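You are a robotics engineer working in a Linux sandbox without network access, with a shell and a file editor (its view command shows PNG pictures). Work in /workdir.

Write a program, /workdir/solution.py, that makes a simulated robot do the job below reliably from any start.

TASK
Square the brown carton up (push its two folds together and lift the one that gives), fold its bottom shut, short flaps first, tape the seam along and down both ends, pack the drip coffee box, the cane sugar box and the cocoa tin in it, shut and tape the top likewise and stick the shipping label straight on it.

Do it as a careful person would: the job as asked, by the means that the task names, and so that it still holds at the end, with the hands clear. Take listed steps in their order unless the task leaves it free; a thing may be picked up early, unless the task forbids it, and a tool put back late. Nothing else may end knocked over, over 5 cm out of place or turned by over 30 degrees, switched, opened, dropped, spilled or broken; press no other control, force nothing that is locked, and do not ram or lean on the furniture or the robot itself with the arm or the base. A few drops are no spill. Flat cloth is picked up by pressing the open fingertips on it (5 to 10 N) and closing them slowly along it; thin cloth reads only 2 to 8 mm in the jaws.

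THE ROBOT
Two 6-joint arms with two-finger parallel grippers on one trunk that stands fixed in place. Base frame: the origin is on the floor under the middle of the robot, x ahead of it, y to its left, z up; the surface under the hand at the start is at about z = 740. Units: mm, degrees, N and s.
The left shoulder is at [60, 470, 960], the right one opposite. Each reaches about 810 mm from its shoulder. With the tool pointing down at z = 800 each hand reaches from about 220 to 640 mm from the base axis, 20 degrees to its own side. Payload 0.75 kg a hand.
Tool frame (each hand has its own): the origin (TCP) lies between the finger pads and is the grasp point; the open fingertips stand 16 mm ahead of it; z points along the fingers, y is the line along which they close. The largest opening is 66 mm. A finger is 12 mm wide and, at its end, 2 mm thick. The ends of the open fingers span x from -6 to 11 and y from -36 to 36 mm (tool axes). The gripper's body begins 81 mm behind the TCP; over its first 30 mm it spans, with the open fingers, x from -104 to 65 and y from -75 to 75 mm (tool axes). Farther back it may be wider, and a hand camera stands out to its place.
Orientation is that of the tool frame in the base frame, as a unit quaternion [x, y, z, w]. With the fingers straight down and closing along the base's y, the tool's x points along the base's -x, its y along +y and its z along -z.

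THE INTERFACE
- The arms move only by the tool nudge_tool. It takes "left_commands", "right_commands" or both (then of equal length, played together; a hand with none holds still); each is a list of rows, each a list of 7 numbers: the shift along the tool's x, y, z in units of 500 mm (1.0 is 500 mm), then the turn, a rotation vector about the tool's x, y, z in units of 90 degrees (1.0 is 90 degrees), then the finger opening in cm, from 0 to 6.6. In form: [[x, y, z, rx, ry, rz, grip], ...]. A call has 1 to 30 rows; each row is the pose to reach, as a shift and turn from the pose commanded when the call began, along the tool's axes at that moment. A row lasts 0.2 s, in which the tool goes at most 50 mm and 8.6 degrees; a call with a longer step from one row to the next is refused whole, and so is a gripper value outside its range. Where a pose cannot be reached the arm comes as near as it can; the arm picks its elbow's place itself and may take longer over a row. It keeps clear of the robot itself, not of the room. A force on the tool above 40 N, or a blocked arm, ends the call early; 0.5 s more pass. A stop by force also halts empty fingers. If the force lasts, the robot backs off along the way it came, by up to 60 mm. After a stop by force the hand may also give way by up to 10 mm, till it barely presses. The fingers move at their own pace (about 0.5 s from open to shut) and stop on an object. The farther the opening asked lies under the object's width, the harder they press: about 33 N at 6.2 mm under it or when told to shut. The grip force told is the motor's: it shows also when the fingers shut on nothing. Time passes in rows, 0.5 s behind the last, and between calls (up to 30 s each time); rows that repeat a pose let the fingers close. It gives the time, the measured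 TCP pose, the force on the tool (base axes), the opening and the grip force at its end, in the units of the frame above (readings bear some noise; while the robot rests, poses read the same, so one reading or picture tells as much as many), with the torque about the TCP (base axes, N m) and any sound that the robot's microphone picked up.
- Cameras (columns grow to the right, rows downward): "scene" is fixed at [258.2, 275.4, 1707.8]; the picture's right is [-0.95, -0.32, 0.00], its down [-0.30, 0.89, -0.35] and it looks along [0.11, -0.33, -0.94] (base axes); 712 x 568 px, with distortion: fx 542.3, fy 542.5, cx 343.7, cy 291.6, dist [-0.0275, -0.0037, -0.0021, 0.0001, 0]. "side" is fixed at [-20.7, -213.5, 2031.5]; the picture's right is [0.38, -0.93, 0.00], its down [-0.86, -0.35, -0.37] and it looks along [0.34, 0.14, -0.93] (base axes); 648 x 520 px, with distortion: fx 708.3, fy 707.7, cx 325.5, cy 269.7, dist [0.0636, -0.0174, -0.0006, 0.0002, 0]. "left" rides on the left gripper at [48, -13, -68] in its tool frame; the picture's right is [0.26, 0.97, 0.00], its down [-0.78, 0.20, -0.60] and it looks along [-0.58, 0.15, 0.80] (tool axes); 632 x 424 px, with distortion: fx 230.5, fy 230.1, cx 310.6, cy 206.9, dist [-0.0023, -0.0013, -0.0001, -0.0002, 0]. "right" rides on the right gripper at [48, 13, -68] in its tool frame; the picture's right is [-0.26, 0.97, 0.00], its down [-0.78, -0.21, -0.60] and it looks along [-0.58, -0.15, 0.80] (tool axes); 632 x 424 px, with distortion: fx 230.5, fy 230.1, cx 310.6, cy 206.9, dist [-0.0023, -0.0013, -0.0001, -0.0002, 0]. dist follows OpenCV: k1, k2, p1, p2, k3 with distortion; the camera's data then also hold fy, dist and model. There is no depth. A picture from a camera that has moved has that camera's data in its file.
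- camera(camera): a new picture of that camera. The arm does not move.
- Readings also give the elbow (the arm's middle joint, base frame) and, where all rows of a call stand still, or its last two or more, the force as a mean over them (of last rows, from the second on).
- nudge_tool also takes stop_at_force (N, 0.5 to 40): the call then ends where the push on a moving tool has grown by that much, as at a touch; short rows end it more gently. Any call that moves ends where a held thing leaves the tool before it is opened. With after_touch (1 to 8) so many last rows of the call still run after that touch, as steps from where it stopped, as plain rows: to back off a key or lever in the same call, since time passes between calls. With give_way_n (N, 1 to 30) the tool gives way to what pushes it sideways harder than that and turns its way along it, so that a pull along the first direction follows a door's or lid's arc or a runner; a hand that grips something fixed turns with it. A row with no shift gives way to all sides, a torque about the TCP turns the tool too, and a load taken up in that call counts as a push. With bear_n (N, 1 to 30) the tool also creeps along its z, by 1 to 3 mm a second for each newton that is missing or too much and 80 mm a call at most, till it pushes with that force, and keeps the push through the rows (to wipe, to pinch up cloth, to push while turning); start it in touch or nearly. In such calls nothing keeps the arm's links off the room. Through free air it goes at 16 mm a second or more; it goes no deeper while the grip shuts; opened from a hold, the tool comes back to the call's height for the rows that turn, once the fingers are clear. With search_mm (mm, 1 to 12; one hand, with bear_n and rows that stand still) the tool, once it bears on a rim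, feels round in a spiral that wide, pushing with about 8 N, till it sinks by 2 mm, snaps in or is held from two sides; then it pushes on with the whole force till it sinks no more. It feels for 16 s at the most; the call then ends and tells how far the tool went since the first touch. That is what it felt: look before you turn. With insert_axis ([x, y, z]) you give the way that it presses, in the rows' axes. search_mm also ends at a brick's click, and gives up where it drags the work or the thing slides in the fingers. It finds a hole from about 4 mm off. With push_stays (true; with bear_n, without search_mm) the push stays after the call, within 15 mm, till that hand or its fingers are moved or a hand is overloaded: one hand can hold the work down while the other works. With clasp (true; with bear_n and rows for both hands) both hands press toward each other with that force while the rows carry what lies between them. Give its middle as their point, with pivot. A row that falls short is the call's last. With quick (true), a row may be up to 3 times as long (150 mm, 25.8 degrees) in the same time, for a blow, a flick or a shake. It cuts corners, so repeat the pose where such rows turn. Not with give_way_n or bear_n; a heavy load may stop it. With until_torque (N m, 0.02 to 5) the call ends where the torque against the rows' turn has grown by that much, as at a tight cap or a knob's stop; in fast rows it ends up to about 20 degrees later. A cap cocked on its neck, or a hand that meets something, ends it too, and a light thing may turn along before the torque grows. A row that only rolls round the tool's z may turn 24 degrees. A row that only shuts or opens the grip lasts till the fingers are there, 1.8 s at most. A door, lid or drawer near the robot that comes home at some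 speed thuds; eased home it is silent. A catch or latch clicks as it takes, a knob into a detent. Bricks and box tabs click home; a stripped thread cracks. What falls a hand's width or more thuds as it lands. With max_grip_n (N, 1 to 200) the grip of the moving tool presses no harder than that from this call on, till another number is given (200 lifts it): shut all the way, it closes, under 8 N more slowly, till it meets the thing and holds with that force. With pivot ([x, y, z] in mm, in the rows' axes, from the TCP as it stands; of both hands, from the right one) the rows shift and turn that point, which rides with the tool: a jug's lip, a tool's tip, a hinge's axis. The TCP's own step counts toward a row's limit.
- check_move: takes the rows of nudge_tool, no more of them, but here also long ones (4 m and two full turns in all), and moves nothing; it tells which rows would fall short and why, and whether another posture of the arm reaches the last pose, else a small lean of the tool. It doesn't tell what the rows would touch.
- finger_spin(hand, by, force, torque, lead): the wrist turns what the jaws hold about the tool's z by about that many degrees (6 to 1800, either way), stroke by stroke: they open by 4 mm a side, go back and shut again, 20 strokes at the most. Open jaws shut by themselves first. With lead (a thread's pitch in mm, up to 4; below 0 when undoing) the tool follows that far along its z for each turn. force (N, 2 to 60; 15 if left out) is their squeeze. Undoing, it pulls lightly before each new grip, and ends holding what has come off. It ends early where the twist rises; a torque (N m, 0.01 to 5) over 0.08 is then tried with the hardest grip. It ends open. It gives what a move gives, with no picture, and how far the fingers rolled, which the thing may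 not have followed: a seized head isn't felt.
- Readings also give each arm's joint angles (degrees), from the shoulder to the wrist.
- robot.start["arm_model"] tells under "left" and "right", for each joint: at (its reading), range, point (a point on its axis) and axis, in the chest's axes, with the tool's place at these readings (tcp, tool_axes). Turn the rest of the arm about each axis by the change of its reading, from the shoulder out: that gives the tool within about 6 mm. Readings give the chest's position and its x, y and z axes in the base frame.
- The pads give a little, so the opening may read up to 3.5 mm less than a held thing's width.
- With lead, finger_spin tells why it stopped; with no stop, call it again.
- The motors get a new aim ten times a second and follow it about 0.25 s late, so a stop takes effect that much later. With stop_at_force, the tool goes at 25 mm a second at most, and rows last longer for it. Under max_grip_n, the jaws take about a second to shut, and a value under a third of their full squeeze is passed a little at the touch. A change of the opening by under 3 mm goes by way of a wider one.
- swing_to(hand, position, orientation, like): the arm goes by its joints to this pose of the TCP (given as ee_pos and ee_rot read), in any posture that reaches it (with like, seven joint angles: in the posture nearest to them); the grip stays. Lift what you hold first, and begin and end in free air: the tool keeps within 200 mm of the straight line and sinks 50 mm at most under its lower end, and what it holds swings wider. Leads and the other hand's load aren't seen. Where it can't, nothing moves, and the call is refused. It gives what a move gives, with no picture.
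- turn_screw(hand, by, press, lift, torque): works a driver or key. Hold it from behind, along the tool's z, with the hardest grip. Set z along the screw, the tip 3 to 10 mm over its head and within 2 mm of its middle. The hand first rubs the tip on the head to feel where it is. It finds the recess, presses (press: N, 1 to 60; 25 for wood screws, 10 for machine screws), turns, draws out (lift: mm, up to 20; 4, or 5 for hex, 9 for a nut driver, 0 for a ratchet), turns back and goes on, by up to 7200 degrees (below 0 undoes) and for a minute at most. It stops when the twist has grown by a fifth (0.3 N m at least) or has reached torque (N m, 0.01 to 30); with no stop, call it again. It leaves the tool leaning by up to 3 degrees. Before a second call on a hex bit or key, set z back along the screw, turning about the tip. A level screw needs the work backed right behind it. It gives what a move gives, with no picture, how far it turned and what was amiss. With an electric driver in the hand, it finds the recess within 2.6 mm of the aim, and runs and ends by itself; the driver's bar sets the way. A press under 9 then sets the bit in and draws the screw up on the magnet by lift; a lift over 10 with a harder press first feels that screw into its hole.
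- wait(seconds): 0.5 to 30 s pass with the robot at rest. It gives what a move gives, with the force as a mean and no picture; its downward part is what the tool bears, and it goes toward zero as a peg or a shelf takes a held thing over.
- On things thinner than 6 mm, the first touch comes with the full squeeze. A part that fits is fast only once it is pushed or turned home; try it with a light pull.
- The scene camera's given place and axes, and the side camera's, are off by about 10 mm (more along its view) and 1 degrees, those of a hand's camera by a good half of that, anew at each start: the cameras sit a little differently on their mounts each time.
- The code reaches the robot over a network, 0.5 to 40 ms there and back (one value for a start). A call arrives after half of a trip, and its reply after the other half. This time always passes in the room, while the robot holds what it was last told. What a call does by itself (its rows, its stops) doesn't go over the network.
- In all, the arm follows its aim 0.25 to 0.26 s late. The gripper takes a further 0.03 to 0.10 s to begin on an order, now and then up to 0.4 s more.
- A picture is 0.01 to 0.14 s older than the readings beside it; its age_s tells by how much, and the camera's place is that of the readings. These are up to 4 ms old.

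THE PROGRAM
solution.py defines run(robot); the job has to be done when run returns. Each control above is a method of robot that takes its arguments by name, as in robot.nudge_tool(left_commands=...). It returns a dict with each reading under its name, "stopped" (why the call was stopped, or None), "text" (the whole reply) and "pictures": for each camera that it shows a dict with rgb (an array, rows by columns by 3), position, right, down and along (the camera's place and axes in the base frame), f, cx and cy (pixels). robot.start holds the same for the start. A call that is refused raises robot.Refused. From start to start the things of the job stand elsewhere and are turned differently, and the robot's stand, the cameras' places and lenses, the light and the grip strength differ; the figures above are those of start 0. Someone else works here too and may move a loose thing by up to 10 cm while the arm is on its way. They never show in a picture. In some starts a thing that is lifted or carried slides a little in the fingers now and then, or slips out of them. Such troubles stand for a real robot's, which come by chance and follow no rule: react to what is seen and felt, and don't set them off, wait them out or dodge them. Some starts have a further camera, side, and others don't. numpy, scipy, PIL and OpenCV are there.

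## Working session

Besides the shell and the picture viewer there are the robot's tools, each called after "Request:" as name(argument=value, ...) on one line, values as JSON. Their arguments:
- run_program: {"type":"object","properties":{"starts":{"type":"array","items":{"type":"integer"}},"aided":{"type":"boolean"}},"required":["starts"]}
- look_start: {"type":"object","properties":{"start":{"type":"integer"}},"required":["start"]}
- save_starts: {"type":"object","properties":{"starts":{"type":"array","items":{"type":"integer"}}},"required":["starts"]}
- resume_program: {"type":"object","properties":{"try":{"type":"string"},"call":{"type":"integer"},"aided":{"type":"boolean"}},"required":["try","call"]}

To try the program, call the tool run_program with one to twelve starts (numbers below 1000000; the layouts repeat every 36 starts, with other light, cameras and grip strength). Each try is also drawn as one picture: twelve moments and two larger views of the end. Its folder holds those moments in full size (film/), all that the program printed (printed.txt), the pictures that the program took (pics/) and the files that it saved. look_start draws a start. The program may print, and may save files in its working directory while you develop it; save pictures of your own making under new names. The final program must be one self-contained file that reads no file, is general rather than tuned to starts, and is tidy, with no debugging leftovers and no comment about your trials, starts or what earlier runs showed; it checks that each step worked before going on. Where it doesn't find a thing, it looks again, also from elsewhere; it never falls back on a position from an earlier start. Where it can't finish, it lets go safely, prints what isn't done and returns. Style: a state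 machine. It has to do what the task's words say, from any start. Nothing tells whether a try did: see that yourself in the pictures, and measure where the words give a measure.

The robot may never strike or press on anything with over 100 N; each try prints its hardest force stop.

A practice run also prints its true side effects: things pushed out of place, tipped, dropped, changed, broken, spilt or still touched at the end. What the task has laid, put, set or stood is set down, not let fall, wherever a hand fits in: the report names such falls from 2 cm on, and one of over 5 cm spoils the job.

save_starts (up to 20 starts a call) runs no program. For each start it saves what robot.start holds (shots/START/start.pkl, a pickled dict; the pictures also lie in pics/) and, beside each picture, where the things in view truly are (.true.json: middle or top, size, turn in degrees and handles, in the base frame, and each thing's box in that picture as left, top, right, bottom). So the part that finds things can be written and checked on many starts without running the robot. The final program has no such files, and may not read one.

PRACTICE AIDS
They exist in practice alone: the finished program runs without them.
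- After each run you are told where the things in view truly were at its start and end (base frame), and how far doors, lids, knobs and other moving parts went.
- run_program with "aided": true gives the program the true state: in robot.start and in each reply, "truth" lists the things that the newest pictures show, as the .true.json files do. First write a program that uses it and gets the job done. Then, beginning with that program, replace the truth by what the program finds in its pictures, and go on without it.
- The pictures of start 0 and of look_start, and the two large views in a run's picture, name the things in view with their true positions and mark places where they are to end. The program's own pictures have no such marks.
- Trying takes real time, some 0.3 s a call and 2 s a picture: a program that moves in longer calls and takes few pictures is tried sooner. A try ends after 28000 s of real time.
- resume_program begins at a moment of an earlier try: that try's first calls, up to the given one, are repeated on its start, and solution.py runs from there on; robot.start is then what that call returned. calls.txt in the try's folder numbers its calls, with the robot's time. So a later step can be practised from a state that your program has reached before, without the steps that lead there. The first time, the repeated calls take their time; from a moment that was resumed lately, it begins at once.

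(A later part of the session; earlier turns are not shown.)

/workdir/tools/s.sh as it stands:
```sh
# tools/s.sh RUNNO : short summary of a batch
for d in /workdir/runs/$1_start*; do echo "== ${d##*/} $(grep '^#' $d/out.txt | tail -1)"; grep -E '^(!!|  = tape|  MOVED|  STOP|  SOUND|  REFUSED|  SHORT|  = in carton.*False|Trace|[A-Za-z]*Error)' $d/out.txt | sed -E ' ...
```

Request:
run_program(starts=[5,16,28,29,1,4,6,7,8,9,10,11], aided=true)

```text
start 5: the program ran to its end; ended at 995 s after 638 calls; force stops 0; side effects: none; picture: runs/058_start5/film.png
truly, at the start (base frame, mm): brown carton middle [369.0, -114.0, 742.0], turned -99.0 degrees; drip coffee box middle [415.0, 275.0, 761.0], turned 12.0 degrees; brown carton inside top [325.0, -106.0, 818.0], turned -99.0 degrees; cane sugar box middle [421.0, 144.0, 755.0], turned 179.0 degrees; cocoa tin middle [583.0, -57.0, 760.0], turned -129.0 degrees; shipping label middle [559.0, 182.0, 815.0], turned -78.0 degrees; brown carton left wall middle [374.0, -84.0, 748.0], turned to 2.0 degrees (shut 90.0, open 0.0); brown carton left bottom flap middle [290.0, -70.0, 748.0], turned to 0.0 degrees (shut 90.0, open 0.0); brown carton front bottom flap middle [281.0, -99.0, 742.0], turned to 0.0 degrees (shut 90.0, open 0.0); brown carton back wall middle [345.0, -262.0, 751.0], turned to 178.0 degrees (shut 90.0, open 0.0); brown carton back bottom flap middle [257.0, -247.0, 751.0], turned to 0.0 degrees (shut 90.0, open 0.0); brown carton left top flap middle [457.0, -98.0, 748.0], turned to 0.0 degrees (shut 90.0, open 0.0); label feeder middle [592.0, 188.0, 777.0], turned -78.0 degrees; brown carton front top flap middle [456.0, -128.0, 742.0], turned to 0.0 degrees (shut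 90.0, open 0.0); brown carton back top flap middle [432.0, -276.0, 751.0], turned to 0.0 degrees (shut 90.0, open 0.0)
truly, at the end (base frame, mm): brown carton middle [440.0, 30.0, 792.0], turned -51.0 degrees; drip coffee box middle [353.0, 14.0, 768.0], turned -50.0 degrees; brown carton inside top [380.0, -17.0, 748.0], turned -51.0 degrees; cane sugar box middle [352.0, 13.0, 804.0], turned 130.0 degrees; cocoa tin middle [412.0, -58.0, 767.0], turned 141.0 degrees; shipping label middle [409.0, 11.0, 845.0], turned -139.0 degrees
truly, parts that move: brown carton left wall turns from 90 (shut) to 0 (open) degrees: 2 at the start, 2 to 135 on the way, 89.8 at the end; brown carton left bottom flap turns from 90 (shut) to 0 (open) degrees: 0 at the start, 0 to 121.9 on the way, 89.7 at the end; brown carton front bottom flap turns from 90 (shut) to 0 (open) degrees: 0 at the start, 0 to 90.3 on the way, 90 at the end; brown carton back wall turns from 90 (shut) to 0 (open) degrees: 178 at the start, 45 to 178 on the way, 90.2 at the end; brown carton back bottom flap turns from 90 (shut) to 0 (open) degrees: 0 at the start, 0 to 90.3 on the way, 90 at the end; brown carton left top flap turns from 90 (shut) to 0 (open) degrees: 0 at the start, -50 to 104.3 on the way, 90 at the end; brown carton front top flap turns from 90 (shut) to 0 (open) degrees: 0 at the start, -52.8 to 90.3 on the way, 90.3 at the end; brown carton back top flap turns from 90 (shut) to 0 (open) degrees: 0 at the start, -45.2 to 90.3 on the way, 89.7 at the end
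clear_table: a place is out of the left arm's reach

start 16: the program ran to its end; ended at 1006 s after 675 calls; force stops 0; side effects: none; picture: runs/058_start16/film.png
truly, at the start (base frame, mm): brown carton middle [413.0, -185.0, 742.0], turned -84.0 degrees; drip coffee box middle [323.0, 15.0, 761.0], turned -70.0 degrees; brown carton inside top [369.0, -190.0, 818.0], turned -84.0 degrees; cane sugar box middle [351.0, 242.0, 755.0], turned -77.0 degrees; cocoa tin middle [464.0, 45.0, 760.0], turned 93.0 degrees; shipping label middle [571.0, 64.0, 815.0], turned -58.0 degrees; brown carton back wall middle [429.0, -334.0, 751.0], turned to 178.0 degrees (shut 90.0, open 0.0); brown carton back top flap middle [517.0, -325.0, 751.0], turned to 0.0 degrees (shut 90.0, open 0.0); brown carton back bottom flap middle [341.0, -344.0, 751.0], turned to 0.0 degrees (shut 90.0, open 0.0); brown carton left wall middle [410.0, -155.0, 748.0], turned to 2.0 degrees (shut 90.0, open 0.0); brown carton front top flap middle [502.0, -176.0, 742.0], turned to 0.0 degrees (shut 90.0, open 0.0); brown carton front bottom flap middle [325.0, -195.0, 742.0], turned to 0.0 degrees (shut 90.0, open 0.0); brown carton left top flap middle [494.0, -146.0, 748.0], turned to 0.0 degrees (shut 90.0, open 0.0); brown carton left bottom flap middle [326.0, -164.0, 748.0], turned to 0.0 degrees (shut 90.0, open 0.0); red tape gun middle [529.0, -572.0, 769.0], turned -2.0 degrees; leaflet middle [814.0, -298.0, 873.0], turned -90.0 degrees
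truly, at the end (base frame, mm): brown carton middle [437.0, 34.0, 792.0], turned -51.0 degrees; shipping label middle [571.0, 64.0, 815.0], turned -58.0 degrees
truly, parts that move: brown carton back wall turns from 90 (shut) to 0 (open) degrees: 178 at the start, 45 to 178 on the way, 90.1 at the end; brown carton back top flap turns from 90 (shut) to 0 (open) degrees: 0 at the start, -46.9 to 90.3 on the way, 89.9 at the end; brown carton back bottom flap turns from 90 (shut) to 0 (open) degrees: 0 at the start, -1.5 to 90.3 on the way, 90 at the end; brown carton left wall turns from 90 (shut) to 0 (open) degrees: 2 at the start, 2 to 135 on the way, 89.9 at the end; brown carton front top flap turns from 90 (shut) to 0 (open) degrees: 0 at the start, -49.9 to 90.3 on the way, 90.2 at the end; brown carton front bottom flap turns from 90 (shut) to 0 (open) degrees: 0 at the start, 0 to 90.3 on the way, 90 at the end; brown carton left top flap turns from 90 (shut) to 0 (open) degrees: 0 at the start, -52.4 to 104.3 on the way, 89.9 at the end; brown carton left bottom flap turns from 90 (shut) to 0 (open) degrees: 0 at the start, 0 to 123.9 on the way, 89.7 at the end
stick_label: the left arm has no room for this
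check_label: the label on the carton was not found
stick_label: the left arm has no room for this
check_label: the label on the carton was not found
stick_label: the left arm has no room for this
check_label: the label on the carton was not found
stick_label: the left arm has no room for this
Not done: the label

start 28: the program ran to its end; ended at 181 s after 121 calls; force stops 0; side effects: none; picture: runs/058_start28/film.png
truly, at the start (base frame, mm): brown carton middle [378.0, -256.0, 742.0], turned -16.0 degrees; drip coffee box middle [403.0, 221.0, 761.0], turned -173.0 degrees; brown carton inside top [365.0, -299.0, 818.0], turned -16.0 degrees; cane sugar box middle [573.0, 12.0, 755.0], turned -164.0 degrees; cocoa tin middle [415.0, -46.0, 760.0], turned 32.0 degrees; shipping label middle [552.0, 148.0, 815.0], turned -86.0 degrees; brown carton back wall middle [522.0, -297.0, 751.0], turned to 178.0 degrees (shut 90.0, open 0.0); brown carton left wall middle [349.0, -248.0, 748.0], turned to 2.0 degrees (shut 90.0, open 0.0); brown carton back top flap middle [546.0, -211.0, 751.0], turned to 0.0 degrees (shut 90.0, open 0.0); brown carton front top flap middle [402.0, -171.0, 742.0], turned to 0.0 degrees (shut 90.0, open 0.0); brown carton left top flap middle [372.0, -166.0, 748.0], turned to 0.0 degrees (shut 90.0, open 0.0); brown carton back bottom flap middle [498.0, -382.0, 751.0], turned to 0.0 degrees (shut 90.0, open 0.0); brown carton front bottom flap middle [353.0, -342.0, 742.0], turned to 0.0 degrees (shut 90.0, open 0.0); brown carton left bottom flap middle [325.0, -330.0, 748.0], turned to 0.0 degrees (shut 90.0, open 0.0); brown carton right bottom flap middle [528.0, -387.0, 744.0], turned to -0.0 degrees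 (shut 90.0, open 0.0); label feeder middle [585.0, 151.0, 777.0], turned -86.0 degrees
truly, at the end (base frame, mm): brown carton middle [378.0, -256.0, 742.0], turned -16.0 degrees; drip coffee box middle [337.0, 295.0, 761.0], turned -179.0 degrees; brown carton inside top [365.0, -299.0, 818.0], turned -16.0 degrees; cane sugar box middle [573.0, 11.0, 755.0], turned -163.0 degrees; cocoa tin middle [458.0, 295.0, 760.0], turned 88.0 degrees; shipping label middle [552.0, 148.0, 815.0], turned -86.0 degrees; filter bell middle [433.0, 670.0, 822.0], turned -90.0 degrees
truly, parts that move: brown carton back wall turns from 90 (shut) to 0 (open) degrees: 178 at the start, 178 to 178 on the way, 178 at the end; brown carton left wall turns from 90 (shut) to 0 (open) degrees: 2 at the start, 2 to 2 on the way, 2 at the end; brown carton back top flap turns from 90 (shut) to 0 (open) degrees: 0 at the start, 0 to 0 on the way, 0 at the end; brown carton front top flap turns from 90 (shut) to 0 (open) degrees: 0 at the start, 0 to 0 on the way, 0 at the end; brown carton left top flap turns from 90 (shut) to 0 (open) degrees: 0 at the start, 0 to 0 on the way, 0 at the end; brown carton back bottom flap turns from 90 (shut) to 0 (open) degrees: 0 at the start, 0 to 0 on the way, 0 at the end; brown carton front bottom flap turns from 90 (shut) to 0 (open) degrees: 0 at the start, 0 to 0 on the way, 0 at the end; brown carton left bottom flap turns from 90 (shut) to 0 (open) degrees: 0 at the start, 0 to 0 on the way, 0 at the end
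Not done: squaring the carton, shutting the bottom, taping the bottom, packing the drip coffee box, packing the cane sugar box, packing the cocoa tin, shutting the top, taping the top, the label

start 29: the program ran to its end; ended at 955 s after 623 calls; force stops 0; side effects: none; picture: runs/058_start29/film.png
truly, at the start (base frame, mm): brown carton middle [465.0, -263.0, 742.0], turned -62.0 degrees; drip coffee box middle [471.0, 125.0, 761.0], turned 168.0 degrees; brown carton inside top [426.0, -284.0, 818.0], turned -62.0 degrees; cane sugar box middle [492.0, -19.0, 755.0], turned -98.0 degrees; cocoa tin middle [330.0, 12.0, 760.0], turned -91.0 degrees; shipping label middle [609.0, 52.0, 815.0], turned -113.0 degrees; brown carton back bottom flap middle [458.0, -437.0, 751.0], turned to 0.0 degrees (shut 90.0, open 0.0); brown carton front bottom flap middle [387.0, -305.0, 742.0], turned to 0.0 degrees (shut 90.0, open 0.0); brown carton left bottom flap middle [376.0, -277.0, 748.0], turned to 0.0 degrees (shut 90.0, open 0.0); brown carton back wall middle [536.0, -395.0, 751.0], turned to 178.0 degrees (shut 90.0, open 0.0); brown carton right bottom flap middle [476.0, -462.0, 744.0], turned to -0.0 degrees (shut 90.0, open 0.0); brown carton left wall middle [451.0, -237.0, 748.0], turned to 2.0 degrees (shut 90.0, open 0.0); brown carton back top flap middle [614.0, -353.0, 751.0], turned to 0.0 degrees (shut 90.0, open 0.0); brown carton front top flap middle [543.0, -221.0, 742.0], turned to 0.0 degrees (shut 90.0, open 0.0); brown carton left top flap middle [526.0, -196.0, 748.0], turned to 0.0 degrees (shut 90.0, open 0.0); red tape gun middle [533.0, -593.0, 769.0], turned 33.0 degrees
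truly, at the end (base frame, mm): brown carton middle [441.0, 33.0, 792.0], turned -50.0 degrees; drip coffee box middle [352.0, 16.0, 768.0], turned 131.0 degrees; brown carton inside top [383.0, -17.0, 748.0], turned -50.0 degrees; cane sugar box middle [353.0, 16.0, 804.0], turned -49.0 degrees; cocoa tin middle [416.0, -57.0, 767.0], turned -45.0 degrees; shipping label middle [407.0, 13.0, 845.0], turned -139.0 degrees
truly, parts that move: brown carton back bottom flap turns from 90 (shut) to 0 (open) degrees: 0 at the start, -1.4 to 90.3 on the way, 89.9 at the end; brown carton front bottom flap turns from 90 (shut) to 0 (open) degrees: 0 at the start, 0 to 90.3 on the way, 90 at the end; brown carton left bottom flap turns from 90 (shut) to 0 (open) degrees: 0 at the start, 0 to 121.2 on the way, 89.7 at the end; brown carton back wall turns from 90 (shut) to 0 (open) degrees: 178 at the start, 45 to 178 on the way, 90.3 at the end; brown carton right bottom flap turns from 90 (shut) to 0 (open) degrees: -0 at the start, -0 to 126.3 on the way, 89.7 at the end; brown carton left wall turns from 90 (shut) to 0 (open) degrees: 2 at the start, 2 to 135 on the way, 89.7 at the end; brown carton back top flap turns from 90 (shut) to 0 (open) degrees: 0 at the start, -45.3 to 90.3 on the way, 89.6 at the end; brown carton front top flap turns from 90 (shut) to 0 (open) degrees: 0 at the start, -49.7 to 90.3 on the way, 90.3 at the end

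start 1: the program ran to its end; ended at 959 s after 623 calls; force stops 1, the hardest at 40 N; side effects: none; picture: runs/058_start1/film.png
truly, at the start (base frame, mm): brown carton middle [383.0, -119.0, 742.0], turned -92.0 degrees; drip coffee box middle [377.0, 73.0, 761.0], turned -2.0 degrees; brown carton inside top [338.0, -117.0, 818.0], turned -92.0 degrees; cane sugar box middle [350.0, 178.0, 755.0], turned 51.0 degrees; cocoa tin middle [530.0, 62.0, 760.0], turned -170.0 degrees; shipping label middle [468.0, 226.0, 815.0], turned -78.0 degrees; brown carton left wall middle [383.0, -89.0, 748.0], turned to 2.0 degrees (shut 90.0, open 0.0); brown carton back wall middle [378.0, -269.0, 751.0], turned to 178.0 degrees (shut 90.0, open 0.0); brown carton left top flap middle [468.0, -91.0, 748.0], turned to 0.0 degrees (shut 90.0, open 0.0); brown carton front top flap middle [471.0, -121.0, 742.0], turned to 0.0 degrees (shut 90.0, open 0.0); brown carton left bottom flap middle [299.0, -86.0, 748.0], turned to 0.0 degrees (shut 90.0, open 0.0); brown carton front bottom flap middle [294.0, -116.0, 742.0], turned to 0.0 degrees (shut 90.0, open 0.0); brown carton back top flap middle [467.0, -271.0, 751.0], turned to 0.0 degrees (shut 90.0, open 0.0); brown carton back bottom flap middle [289.0, -266.0, 751.0], turned to 0.0 degrees (shut 90.0, open 0.0); label feeder middle [500.0, 233.0, 777.0], turned -78.0 degrees; leaflet middle [777.0, -174.0, 873.0], turned -97.0 degrees
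truly, at the end (base frame, mm): brown carton middle [444.0, 30.0, 792.0], turned -51.0 degrees; drip coffee box middle [355.0, 17.0, 768.0], turned -50.0 degrees; brown carton inside top [384.0, -18.0, 748.0], turned -51.0 degrees; cane sugar box middle [355.0, 15.0, 804.0], turned -50.0 degrees; cocoa tin middle [417.0, -58.0, 767.0], turned -57.0 degrees; shipping label middle [413.0, 11.0, 845.0], turned -141.0 degrees
truly, parts that move: brown carton left wall turns from 90 (shut) to 0 (open) degrees: 2 at the start, 2 to 135 on the way, 89.7 at the end; brown carton back wall turns from 90 (shut) to 0 (open) degrees: 178 at the start, 45 to 178 on the way, 90.3 at the end; brown carton left top flap turns from 90 (shut) to 0 (open) degrees: 0 at the start, -52 to 104.3 on the way, 89.8 at the end; brown carton front top flap turns from 90 (shut) to 0 (open) degrees: 0 at the start, -50.1 to 90.3 on the way, 90.1 at the end; brown carton left bottom flap turns from 90 (shut) to 0 (open) degrees: 0 at the start, 0 to 122.9 on the way, 89.7 at the end; brown carton front bottom flap turns from 90 (shut) to 0 (open) degrees: 0 at the start, 0 to 90.3 on the way, 90 at the end; brown carton back top flap turns from 90 (shut) to 0 (open) degrees: 0 at the start, -47.2 to 90.3 on the way, 89.8 at the end; brown carton back bottom flap turns from 90 (shut) to 0 (open) degrees: 0 at the start, 0 to 90.3 on the way, 90 at the end
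tape: stopped in row 4 (right hand): the force on the tool passed its limit at 40 N (the readings are from after the stop); the commanded pose is now the measured one

start 4: the program ran to its end; ended at 956 s after 622 calls; force stops 0; side effects: none; picture: runs/058_start4/film.png
truly, at the start (base frame, mm): drip coffee box middle [334.0, 14.0, 761.0], turned -90.0 degrees; brown carton inside top [471.0, -211.0, 818.0], turned -93.0 degrees; cane sugar box middle [325.0, 164.0, 755.0], turned -2.0 degrees; cocoa tin middle [437.0, -28.0, 760.0], turned 2.0 degrees; shipping label middle [471.0, 161.0, 815.0], turned -116.0 degrees; brown carton left bottom flap middle [433.0, -179.0, 748.0], turned to 0.0 degrees (shut 90.0, open 0.0); brown carton front bottom flap middle [427.0, -209.0, 742.0], turned to 0.0 degrees (shut 90.0, open 0.0); brown carton back bottom flap middle [421.0, -359.0, 751.0], turned to 0.0 degrees (shut 90.0, open 0.0); brown carton left wall middle [517.0, -183.0, 748.0], turned to 2.0 degrees (shut 90.0, open 0.0); brown carton back wall middle [509.0, -363.0, 751.0], turned to 178.0 degrees (shut 90.0, open 0.0); brown carton left top flap middle [602.0, -187.0, 748.0], turned to 0.0 degrees (shut 90.0, open 0.0); brown carton front top flap middle [605.0, -217.0, 742.0], turned to 0.0 degrees (shut 90.0, open 0.0); brown carton back top flap middle [598.0, -367.0, 751.0], turned to 0.0 degrees (shut 90.0, open 0.0); label feeder middle [501.0, 146.0, 777.0], turned -116.0 degrees; leaflet middle [791.0, -207.0, 873.0], turned -83.0 degrees; red tape gun middle [520.0, -584.0, 769.0], turned 13.0 degrees
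truly, at the end (base frame, mm): brown carton middle [436.0, 18.0, 792.0], turned -53.0 degrees; drip coffee box middle [348.0, 4.0, 768.0], turned -52.0 degrees; brown carton inside top [375.0, -29.0, 748.0], turned -53.0 degrees; cane sugar box middle [346.0, 7.0, 804.0], turned -52.0 degrees; cocoa tin middle [408.0, -69.0, 767.0], turned 38.0 degrees; shipping label middle [405.0, -3.0, 845.0], turned -142.0 degrees
truly, parts that move: brown carton left bottom flap turns from 90 (shut) to 0 (open) degrees: 0 at the start, 0 to 123.7 on the way, 89.7 at the end; brown carton front bottom flap turns from 90 (shut) to 0 (open) degrees: 0 at the start, 0 to 90.3 on the way, 90 at the end; brown carton back bottom flap turns from 90 (shut) to 0 (open) degrees: 0 at the start, -1.5 to 90.3 on the way, 90 at the end; brown carton left wall turns from 90 (shut) to 0 (open) degrees: 2 at the start, 2 to 135 on the way, 89.9 at the end; brown carton back wall turns from 90 (shut) to 0 (open) degrees: 178 at the start, 45 to 178 on the way, 90.1 at the end; brown carton left top flap turns from 90 (shut) to 0 (open) degrees: 0 at the start, -51.8 to 104.3 on the way, 90 at the end; brown carton front top flap turns from 90 (shut) to 0 (open) degrees: 0 at the start, -48.3 to 90.3 on the way, 90.3 at the end; brown carton back top flap turns from 90 (shut) to 0 (open) degrees: 0 at the start, -49.2 to 90.3 on the way, 89.7 at the end

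start 6: the program ran to its end; ended at 985 s after 637 calls; force stops 0; side effects: none; picture: runs/058_start6/film.png
truly, at the start (base frame, mm): brown carton middle [363.0, -234.0, 742.0], turned -104.0 degrees; drip coffee box middle [334.0, 21.0, 761.0], turned 70.0 degrees; brown carton inside top [320.0, -223.0, 818.0], turned -104.0 degrees; cane sugar box middle [476.0, -62.0, 755.0], turned 169.0 degrees; cocoa tin middle [331.0, 163.0, 760.0], turned 91.0 degrees; shipping label middle [459.0, 145.0, 815.0], turned -87.0 degrees; brown carton back top flap middle [413.0, -401.0, 751.0], turned to 0.0 degrees (shut 90.0, open 0.0); brown carton back wall middle [327.0, -379.0, 751.0], turned to 178.0 degrees (shut 90.0, open 0.0); brown carton front top flap middle [450.0, -255.0, 742.0], turned to 0.0 degrees (shut 90.0, open 0.0); brown carton left top flap middle [453.0, -225.0, 748.0], turned to 0.0 degrees (shut 90.0, open 0.0); brown carton back bottom flap middle [241.0, -358.0, 751.0], turned to 0.0 degrees (shut 90.0, open 0.0); brown carton left wall middle [371.0, -205.0, 748.0], turned to 2.0 degrees (shut 90.0, open 0.0); label feeder middle [492.0, 147.0, 777.0], turned -87.0 degrees; red tape gun middle [486.0, -593.0, 769.0], turned -8.0 degrees; brown carton front bottom flap middle [277.0, -213.0, 742.0], turned to 0.0 degrees (shut 90.0, open 0.0); brown carton left bottom flap middle [288.0, -184.0, 748.0], turned to 0.0 degrees (shut 90.0, open 0.0)
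truly, at the end (base frame, mm): brown carton middle [428.0, 12.0, 793.0], turned -53.0 degrees; drip coffee box middle [337.0, 2.0, 768.0], turned 128.0 degrees; cane sugar box middle [336.0, 1.0, 804.0], turned 127.0 degrees; cocoa tin middle [394.0, -75.0, 767.0], turned 121.0 degrees; shipping label middle [391.0, -4.0, 845.0], turned -142.0 degrees
truly, parts that move: brown carton back top flap turns from 90 (shut) to 0 (open) degrees: 0 at the start, -42.9 to 90.3 on the way, 89.6 at the end; brown carton back wall turns from 90 (shut) to 0 (open) degrees: 178 at the start, 45 to 178 on the way, 90.1 at the end; brown carton front top flap turns from 90 (shut) to 0 (open) degrees: 0 at the start, -48.8 to 90.3 on the way, 90.2 at the end; brown carton left top flap turns from 90 (shut) to 0 (open) degrees: 0 at the start, -52.7 to 104.3 on the way, 89.9 at the end; brown carton back bottom flap turns from 90 (shut) to 0 (open) degrees: 0 at the start, -1.5 to 90.3 on the way, 89.9 at the end; brown carton left wall turns from 90 (shut) to 0 (open) degrees: 2 at the start, 2 to 135 on the way, 89.9 at the end; brown carton front bottom flap turns from 90 (shut) to 0 (open) degrees: 0 at the start, 0 to 90.3 on the way, 90 at the end; brown carton left bottom flap turns from 90 (shut) to 0 (open) degrees: 0 at the start, 0 to 125.1 on the way, 89.7 at the end
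clear_table: the good is not in the fingers

start 7: the program ran to its end; ended at 954 s after 618 calls; force stops 0; side effects: none; picture: runs/058_start7/film.png
truly, at the start (base frame, mm): brown carton middle [510.0, -111.0, 742.0], turned -101.0 degrees; drip coffee box middle [345.0, 76.0, 761.0], turned -62.0 degrees; brown carton inside top [467.0, -102.0, 818.0], turned -101.0 degrees; cane sugar box middle [451.0, 177.0, 755.0], turned 109.0 degrees; cocoa tin middle [465.0, 59.0, 760.0], turned -104.0 degrees; shipping label middle [548.0, 175.0, 815.0], turned -88.0 degrees; brown carton front bottom flap middle [423.0, -94.0, 742.0], turned to 0.0 degrees (shut 90.0, open 0.0); brown carton left bottom flap middle [433.0, -65.0, 748.0], turned to 0.0 degrees (shut 90.0, open 0.0); brown carton back bottom flap middle [395.0, -241.0, 751.0], turned to 0.0 degrees (shut 90.0, open 0.0); brown carton right bottom flap middle [393.0, -271.0, 744.0], turned to -0.0 degrees (shut 90.0, open 0.0); brown carton left wall middle [516.0, -81.0, 748.0], turned to 2.0 degrees (shut 90.0, open 0.0); brown carton back wall middle [482.0, -258.0, 751.0], turned to 178.0 degrees (shut 90.0, open 0.0); brown carton left top flap middle [599.0, -97.0, 748.0], turned to 0.0 degrees (shut 90.0, open 0.0); brown carton front top flap middle [598.0, -127.0, 742.0], turned to 0.0 degrees (shut 90.0, open 0.0); brown carton back top flap middle [569.0, -274.0, 751.0], turned to 0.0 degrees (shut 90.0, open 0.0); label feeder middle [581.0, 176.0, 777.0], turned -88.0 degrees
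truly, at the end (base frame, mm): brown carton middle [435.0, 28.0, 792.0], turned -48.0 degrees; drip coffee box middle [349.0, 6.0, 768.0], turned 133.0 degrees; brown carton inside top [377.0, -23.0, 748.0], turned -48.0 degrees; cane sugar box middle [346.0, 6.0, 804.0], turned 132.0 degrees; cocoa tin middle [411.0, -61.0, 767.0], turned -39.0 degrees; shipping label middle [405.0, 7.0, 845.0], turned -136.0 degrees
truly, parts that move: brown carton front bottom flap turns from 90 (shut) to 0 (open) degrees: 0 at the start, 0 to 90.3 on the way, 90 at the end; brown carton left bottom flap turns from 90 (shut) to 0 (open) degrees: 0 at the start, 0 to 119.3 on the way, 89.7 at the end; brown carton back bottom flap turns from 90 (shut) to 0 (open) degrees: 0 at the start, 0 to 90.3 on the way, 90 at the end; brown carton right bottom flap turns from 90 (shut) to 0 (open) degrees: -0 at the start, -0 to 123.8 on the way, 89.7 at the end; brown carton left wall turns from 90 (shut) to 0 (open) degrees: 2 at the start, 2 to 135 on the way, 90 at the end; brown carton back wall turns from 90 (shut) to 0 (open) degrees: 178 at the start, 45 to 178 on the way, 90 at the end; brown carton left top flap turns from 90 (shut) to 0 (open) degrees: 0 at the start, -53.1 to 104.3 on the way, 90 at the end; brown carton front top flap turns from 90 (shut) to 0 (open) degrees: 0 at the start, -50.6 to 90.3 on the way, 90.3 at the end
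tape: stopped in row 4 (right hand): the held thing left the tool; the commanded pose is now the measured one

start 8: the program ran to its end; ended at 960 s after 615 calls; force stops 0; side effects: none; picture: runs/058_start8/film.png
truly, at the start (base frame, mm): brown carton middle [491.0, -139.0, 742.0], turned -128.0 degrees; drip coffee box middle [390.0, 93.0, 761.0], turned 10.0 degrees; brown carton inside top [456.0, -112.0, 818.0], turned -128.0 degrees; cane sugar box middle [467.0, 304.0, 755.0], turned -113.0 degrees; cocoa tin middle [494.0, 102.0, 760.0], turned -179.0 degrees; shipping label middle [578.0, 125.0, 815.0], turned -105.0 degrees; filter bell middle [483.0, 770.0, 822.0], turned -90.0 degrees; spent cartridge middle [483.0, 770.0, 817.0], turned -90.0 degrees; brown carton back bottom flap middle [329.0, -203.0, 751.0], turned to 0.0 degrees (shut 90.0, open 0.0); brown carton right bottom flap middle [313.0, -229.0, 744.0], turned to -0.0 degrees (shut 90.0, open 0.0); brown carton front bottom flap middle [421.0, -84.0, 742.0], turned to 0.0 degrees (shut 90.0, open 0.0); brown carton back wall middle [399.0, -257.0, 751.0], turned to 178.0 degrees (shut 90.0, open 0.0); brown carton left bottom flap middle [442.0, -63.0, 748.0], turned to 0.0 degrees (shut 90.0, open 0.0); brown carton left wall middle [509.0, -115.0, 748.0], turned to 2.0 degrees (shut 90.0, open 0.0); scrap tray middle [473.0, 555.0, 754.0], turned -90.0 degrees; brown carton back top flap middle [469.0, -312.0, 751.0], turned to 0.0 degrees (shut 90.0, open 0.0)
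truly, at the end (base frame, mm): brown carton middle [437.0, 28.0, 792.0], turned -51.0 degrees; drip coffee box middle [349.0, 14.0, 768.0], turned -50.0 degrees; brown carton inside top [377.0, -20.0, 748.0], turned -51.0 degrees; cane sugar box middle [348.0, 17.0, 804.0], turned 130.0 degrees; cocoa tin middle [411.0, -57.0, 767.0], turned 173.0 degrees; shipping label middle [404.0, 7.0, 845.0], turned -139.0 degrees
truly, parts that move: brown carton back bottom flap turns from 90 (shut) to 0 (open) degrees: 0 at the start, -1.5 to 90.3 on the way, 89.9 at the end; brown carton right bottom flap turns from 90 (shut) to 0 (open) degrees: -0 at the start, -0 to 104.7 on the way, 89.7 at the end; brown carton front bottom flap turns from 90 (shut) to 0 (open) degrees: 0 at the start, 0 to 90.3 on the way, 90 at the end; brown carton back wall turns from 90 (shut) to 0 (open) degrees: 178 at the start, 45 to 178 on the way, 90.7 at the end; brown carton left bottom flap turns from 90 (shut) to 0 (open) degrees: 0 at the start, 0 to 126.5 on the way, 89.7 at the end; brown carton left wall turns from 90 (shut) to 0 (open) degrees: 2 at the start, 2 to 135 on the way, 89.3 at the end; brown carton back top flap turns from 90 (shut) to 0 (open) degrees: 0 at the start, -48.1 to 90.3 on the way, 89.7 at the end; brown carton front top flap turns from 90 (shut) to 0 (open) degrees: 0 at the start, -51.2 to 90.3 on the way, 90.2 at the end

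start 9: the program ran to its end; ended at 156 s after 110 calls; force stops 0; side effects: none; picture: runs/058_start9/film.png
truly, at the start (base frame, mm): brown carton middle [456.0, -91.0, 742.0], turned -100.0 degrees; drip coffee box middle [390.0, 138.0, 761.0], turned -171.0 degrees; brown carton inside top [412.0, -83.0, 818.0], turned -100.0 degrees; cane sugar box middle [378.0, 299.0, 755.0], turned -139.0 degrees; cocoa tin middle [576.0, 54.0, 760.0], turned -75.0 degrees; shipping label middle [585.0, 174.0, 815.0], turned -84.0 degrees; brown carton front bottom flap middle [368.0, -75.0, 742.0], turned to 0.0 degrees (shut 90.0, open 0.0); brown carton back bottom flap middle [341.0, -222.0, 751.0], turned to 0.0 degrees (shut 90.0, open 0.0); brown carton left bottom flap middle [377.0, -46.0, 748.0], turned to 0.0 degrees (shut 90.0, open 0.0); brown carton right bottom flap middle [340.0, -253.0, 744.0], turned to -0.0 degrees (shut 90.0, open 0.0); brown carton back wall middle [429.0, -238.0, 751.0], turned to 178.0 degrees (shut 90.0, open 0.0); brown carton left wall middle [461.0, -61.0, 748.0], turned to 2.0 degrees (shut 90.0, open 0.0); label feeder middle [617.0, 177.0, 777.0], turned -84.0 degrees; brown carton left top flap middle [545.0, -76.0, 748.0], turned to 0.0 degrees (shut 90.0, open 0.0); brown carton front top flap middle [543.0, -107.0, 742.0], turned to 0.0 degrees (shut 90.0, open 0.0); brown carton back top flap middle [516.0, -254.0, 751.0], turned to 0.0 degrees (shut 90.0, open 0.0)
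truly, at the end (base frame, mm): brown carton middle [456.0, -91.0, 742.0], turned -100.0 degrees; drip coffee box middle [523.0, 392.0, 761.0], turned -179.0 degrees; brown carton inside top [412.0, -83.0, 818.0], turned -100.0 degrees; cane sugar box middle [378.0, 299.0, 755.0], turned -139.0 degrees; cocoa tin middle [574.0, 54.0, 760.0], turned -72.0 degrees; shipping label middle [584.0, 174.0, 815.0], turned -84.0 degrees
truly, parts that move: brown carton front bottom flap turns from 90 (shut) to 0 (open) degrees: 0 at the start, 0 to 0 on the way, 0 at the end; brown carton back bottom flap turns from 90 (shut) to 0 (open) degrees: 0 at the start, 0 to 0 on the way, 0 at the end; brown carton left bottom flap turns from 90 (shut) to 0 (open) degrees: 0 at the start, 0 to 0 on the way, 0 at the end; brown carton right bottom flap turns from 90 (shut) to 0 (open) degrees: -0 at the start, -0 to -0 on the way, -0 at the end; brown carton back wall turns from 90 (shut) to 0 (open) degrees: 178 at the start, 178 to 178 on the way, 178 at the end; brown carton left wall turns from 90 (shut) to 0 (open) degrees: 2 at the start, 2 to 2 on the way, 2 at the end; brown carton left top flap turns from 90 (shut) to 0 (open) degrees: 0 at the start, 0 to 0 on the way, 0 at the end; brown carton front top flap turns from 90 (shut) to 0 (open) degrees: 0 at the start, 0 to 0 on the way, 0 at the end
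clear_table: a finger has landed on the good
clear_table: a finger has landed on the good
clear_table: a finger has landed on the good
clear_table: a finger has landed on the good
Not done: squaring the carton, shutting the bottom, taping the bottom, packing the drip coffee box, packing the cane sugar box, packing the cocoa tin, shutting the top, taping the top, the label

start 10: the program ran to its end; ended at 944 s after 614 calls; force stops 0; side effects: none; picture: runs/058_start10/film.png
truly, at the start (base frame, mm): brown carton middle [462.0, -138.0, 742.0], turned -100.0 degrees; drip coffee box middle [361.0, 79.0, 761.0], turned -128.0 degrees; brown carton inside top [419.0, -131.0, 818.0], turned -100.0 degrees; cane sugar box middle [393.0, 242.0, 755.0], turned -6.0 degrees; cocoa tin middle [495.0, 87.0, 760.0], turned -26.0 degrees; shipping label middle [531.0, 208.0, 815.0], turned -90.0 degrees; label feeder middle [564.0, 208.0, 777.0], turned -90.0 degrees; brown carton left bottom flap middle [384.0, -94.0, 748.0], turned to 0.0 degrees (shut 90.0, open 0.0); brown carton front bottom flap middle [375.0, -123.0, 742.0], turned to 0.0 degrees (shut 90.0, open 0.0); brown carton left wall middle [468.0, -108.0, 748.0], turned to 2.0 degrees (shut 90.0, open 0.0); brown carton back bottom flap middle [349.0, -271.0, 751.0], turned to 0.0 degrees (shut 90.0, open 0.0); brown carton back wall middle [437.0, -286.0, 751.0], turned to 178.0 degrees (shut 90.0, open 0.0); brown carton left top flap middle [551.0, -123.0, 748.0], turned to 0.0 degrees (shut 90.0, open 0.0); brown carton front top flap middle [550.0, -153.0, 742.0], turned to 0.0 degrees (shut 90.0, open 0.0); brown carton back top flap middle [524.0, -301.0, 751.0],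 turned to 0.0 degrees (shut 90.0, open 0.0); scrap tray middle [423.0, 555.0, 754.0], turned -90.0 degrees
truly, at the end (base frame, mm): brown carton middle [436.0, 30.0, 792.0], turned -51.0 degrees; drip coffee box middle [351.0, 13.0, 768.0], turned 129.0 degrees; brown carton inside top [376.0, -19.0, 748.0], turned -51.0 degrees; cane sugar box middle [350.0, 14.0, 804.0], turned -50.0 degrees; cocoa tin middle [410.0, -58.0, 767.0], turned -12.0 degrees; shipping label middle [411.0, 13.0, 845.0], turned -140.0 degrees
truly, parts that move: brown carton left bottom flap turns from 90 (shut) to 0 (open) degrees: 0 at the start, 0 to 124.7 on the way, 89.7 at the end; brown carton front bottom flap turns from 90 (shut) to 0 (open) degrees: 0 at the start, 0 to 90.3 on the way, 90 at the end; brown carton left wall turns from 90 (shut) to 0 (open) degrees: 2 at the start, 2 to 135 on the way, 89.9 at the end; brown carton back bottom flap turns from 90 (shut) to 0 (open) degrees: 0 at the start, -0.2 to 90.3 on the way, 90 at the end; brown carton back wall turns from 90 (shut) to 0 (open) degrees: 178 at the start, 45 to 178 on the way, 90.1 at the end; brown carton left top flap turns from 90 (shut) to 0 (open) degrees: 0 at the start, -52 to 104.3 on the way, 89.9 at the end; brown carton front top flap turns from 90 (shut) to 0 (open) degrees: 0 at the start, -49.7 to 90.3 on the way, 90.3 at the end; brown carton back top flap turns from 90 (shut) to 0 (open) degrees: 0 at the start, -48.4 to 90.3 on the way, 89.7 at the end

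start 11: the program ran to its end; ended at 758 s after 529 calls; force stops 0; side effects: none; picture: runs/058_start11/film.png
truly, at the start (base frame, mm): brown carton middle [433.0, -197.0, 742.0], turned -90.0 degrees; drip coffee box middle [416.0, 12.0, 761.0], turned -29.0 degrees; brown carton inside top [388.0, -197.0, 818.0], turned -90.0 degrees; cane sugar box middle [358.0, 115.0, 755.0], turned 9.0 degrees; cocoa tin middle [550.0, -42.0, 760.0], turned 172.0 degrees; shipping label middle [531.0, 108.0, 815.0], turned -90.0 degrees; brown carton back wall middle [433.0, -347.0, 751.0], turned to 178.0 degrees (shut 90.0, open 0.0); brown carton back top flap middle [522.0, -347.0, 751.0], turned to 0.0 degrees (shut 90.0, open 0.0); brown carton back bottom flap middle [344.0, -347.0, 751.0], turned to 0.0 degrees (shut 90.0, open 0.0); brown carton front top flap middle [522.0, -197.0, 742.0], turned to 0.0 degrees (shut 90.0, open 0.0); brown carton left wall middle [433.0, -167.0, 748.0], turned to 2.0 degrees (shut 90.0, open 0.0); brown carton left top flap middle [518.0, -167.0, 748.0], turned to 0.0 degrees (shut 90.0, open 0.0); brown carton front bottom flap middle [344.0, -197.0, 742.0], turned to 0.0 degrees (shut 90.0, open 0.0); brown carton left bottom flap middle [348.0, -167.0, 748.0], turned to 0.0 degrees (shut 90.0, open 0.0); red tape gun middle [457.0, -608.0, 769.0], turned 10.0 degrees; label feeder middle [564.0, 108.0, 777.0], turned -90.0 degrees
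truly, at the end (base frame, mm): brown carton middle [439.0, 23.0, 792.0], turned -53.0 degrees; drip coffee box middle [353.0, 9.0, 768.0], turned -53.0 degrees; cane sugar box middle [350.0, 9.0, 804.0], turned -52.0 degrees; cocoa tin middle [326.0, 408.0, 760.0], turned -157.0 degrees; shipping label middle [531.0, 108.0, 815.0], turned -90.0 degrees
truly, parts that move: brown carton back wall turns from 90 (shut) to 0 (open) degrees: 178 at the start, 45 to 178 on the way, 90.4 at the end; brown carton back top flap turns from 90 (shut) to 0 (open) degrees: 0 at the start, -46.7 to 0.9 on the way, -23.9 at the end; brown carton back bottom flap turns from 90 (shut) to 0 (open) degrees: 0 at the start, -1.5 to 90.3 on the way, 90 at the end; brown carton front top flap turns from 90 (shut) to 0 (open) degrees: 0 at the start, -48.8 to 1.5 on the way, -25 at the end; brown carton left wall turns from 90 (shut) to 0 (open) degrees: 2 at the start, 2 to 135 on the way, 89.6 at the end; brown carton left top flap turns from 90 (shut) to 0 (open) degrees: 0 at the start, -51.7 to 0 on the way, -27 at the end; brown carton front bottom flap turns from 90 (shut) to 0 (open) degrees: 0 at the start, 0 to 90.3 on the way, 90 at the end; brown carton left bottom flap turns from 90 (shut) to 0 (open) degrees: 0 at the start, 0 to 119 on the way, 89.7 at the end
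clear_table: it found no way there; nothing moved
pack: it found no way there; nothing moved
check_packing: it found no way there; nothing moved
check_packing: it found no way there; nothing moved
check_packing: it found no way there; nothing moved
check_packing: it found no way there; nothing moved
Not done: packing the cocoa tin, shutting the top, taping the top, the label
```

```bash
cd /workdir && tools/s.sh 058 2>&1 | head -150; wc -l src/*.py
```

```text
== 058_start1 # 623 end t=959 real=1589
 = tape 23 22 23 8 52 53 52 51 51 51 51 50 27 28 24
 MOVED 382 cocoa tin [332. 267. 760.] -> [274. 212. 760.]
 STOP 522 in row 4 (right hand): the force on the tool passed its limit at 40 N (the readings are from
!! tape: stopped in row 4 (right hand): the force on the tool passed its limit at 40 N (the readings are from 
 SHORT 529 right arm can: row 12 (row 12: the arm can't take that pose from this posture; short by 7.0 mm and 
 SHORT 532 right arm can: row 1 (row 1: joint 6 at its end (1 is at the shoulder); short by 23.0 mm and 1.0 de
 = tape 17 17 18 59 51 52 53 52 51 51 49 50 25 24 22
 MOVED 565 shipping label [468. 226. 818.] -> [438. 219. 859.]
 MOVED 566 shipping label [438. 219. 859.] -> [408. 212. 920.]
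 MOVED 571 shipping label [408. 211. 921.] -> [404. 17. 916.]
== 058_start10 # 614 end t=944 real=1650
 = tape 33 32 33 58 52 52 53 52 52 52 51 49 31 28 28
 = tape 13 15 19 61 52 52 53 52 52 51 50 49 23 23 21
 MOVED 556 shipping label [532. 208. 820.] -> [500. 209. 857.]
 MOVED 557 shipping label [500. 209. 857.] -> [472. 210. 917.]
 MOVED 562 shipping label [471. 210. 917.] -> [402. 21. 913.]
 MOVED 564 shipping label [403. 20. 913.] -> [408. 16. 864.]
== 058_start11 # 529 end t=758 real=1236
 REFUSED 111 it found no way there; nothing moved
 REFUSED 113 it found no way there; nothing moved
 REFUSED 115 it found no way there; nothing moved
!! clear_table: it found no way there; nothing moved
 REFUSED 160 it found no way there; nothing moved
 = tape 27 25 27 59 53 54 53 51 51 51 50 49 40 33 28
 REFUSED 415 it found no way there; nothing moved
 REFUSED 417 it found no way there; nothing moved
 REFUSED 419 it found no way there; nothing moved
!! pack: it found no way there; nothing moved
 = in carton cocoa tin False [-374. 222. 760.] yaw 75
 REFUSED 442 it found no way there; nothing moved
 REFUSED 444 it found no way there; nothing moved
 REFUSED 446 it found no way there; nothing moved
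== 058_start16 # 675 end t=1006 real=1757
 = tape 25 24 25 61 53 54 54 53 51 51 52 49 38 35 30
 MOVED 361 cane sugar box [339. 349. 755.] -> [313. 310. 755.]
 MOVED 362 cane sugar box [313. 310. 755.] -> [296. 283. 755.]
 = tape 15 16 19 58 52 51 52 51 51 50 49 49 27 25 23
!! stick_label: the left arm has no room for this
!! check_label: the label on the carton was not found
!! stick_label: the left arm has no room for this
!! check_label: the label on the carton was not found
!! stick_label: the left arm has no room for this
!! check_label: the label on the carton was not found
!! stick_label: the left arm has no room for this
!! Not done: the label
== 058_start28 # 121 end t=181 real=281
!! Not done: squaring the carton, shutting the bottom, taping the bottom, packing the drip coffee box, packing
== 058_start29 # 623 end t=954 real=1633
 = tape 30 30 33 63 52 53 53 53 52 52 50 49 60 54 47
 = tape 18 21 23 62 52 52 54 53 52 51 48 55 50 45 38
== 058_start4 # 622 end t=956 real=1617
 = tape 37 39 41 62 53 53 53 51 50 51 50 47 34 30 28
 = tape 18 21 23 59 52 52 53 52 51 49 48 49 26 23 21
== 058_start5 # 638 end t=995 real=1700
 MOVED 75 cocoa tin [583. -57. 760.] -> [574. -12. 767.]
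 MOVED 83 cocoa tin [574. -12. 767.] -> [516. -4. 760.]
!! clear_table: a place is out of the left arm's reach
 = tape 17 17 19 49 52 52 53 52 52 52 52 51 41 36 30
 = tape 16 17 18 58 51 51 52 53 51 50 50 50 27 26 24
== 058_start6 # 637 end t=984 real=1681
!! clear_table: the good is not in the fingers
 = tape 23 23 26 59 52 51 51 50 50 51 50 50 30 27 25
 = tape 21 20 24 56 51 51 52 51 50 49 50 51 27 25 26
== 058_start7 # 618 end t=954 real=1620
 = tape 40 39 40 59 53 53 53 53 52 52 51 48 35 27 24
 SOUND 526 thud
 STOP 526 in row 4 (right hand): the held thing left the tool; the commanded pose is now the measured 
!! tape: stopped in row 4 (right hand): the held thing left the tool; the commanded pose is now the measured o
 MOVED 528 red tape gun [571. -236. 947.] -> [582. -360. 767.]
 = tape 13 15 17 56 51 53 53 53 51 52 50 49 29 27 23
== 058_start8 # 615 end t=960 real=1641
 = tape 37 37 37 66 53 53 54 53 52 53 52 48 59 49 45
 MOVED 376 cocoa tin [317. 291. 760.] -> [350. 246. 760.]
 STOP 420 in row 3 (right hand): the held thing left the tool; the commanded pose is now the measured 
 = tape 16 18 22 61 52 52 54 54 53 53 49 50 53 48 44
== 058_start9 # 110 end t=156 real=254
!! clear_table: a finger has landed on the good
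!! clear_table: a finger has landed on the good
!! clear_table: a finger has landed on the good
!! clear_table: a finger has landed on the good
!! Not done: squaring the carton, shutting the bottom, taping the bottom, packing the drip coffee box, packing
   122 src/a_math.py
   385 src/b_arm.py
   216 src/c_vision.py
   126 src/d_shapes.py
   136 src/e_eyes.py
   223 src/f_folding.py
   251 src/g_taping.py
   112 src/h_goods.py
   611 src/i_job.py
  2182 total
```

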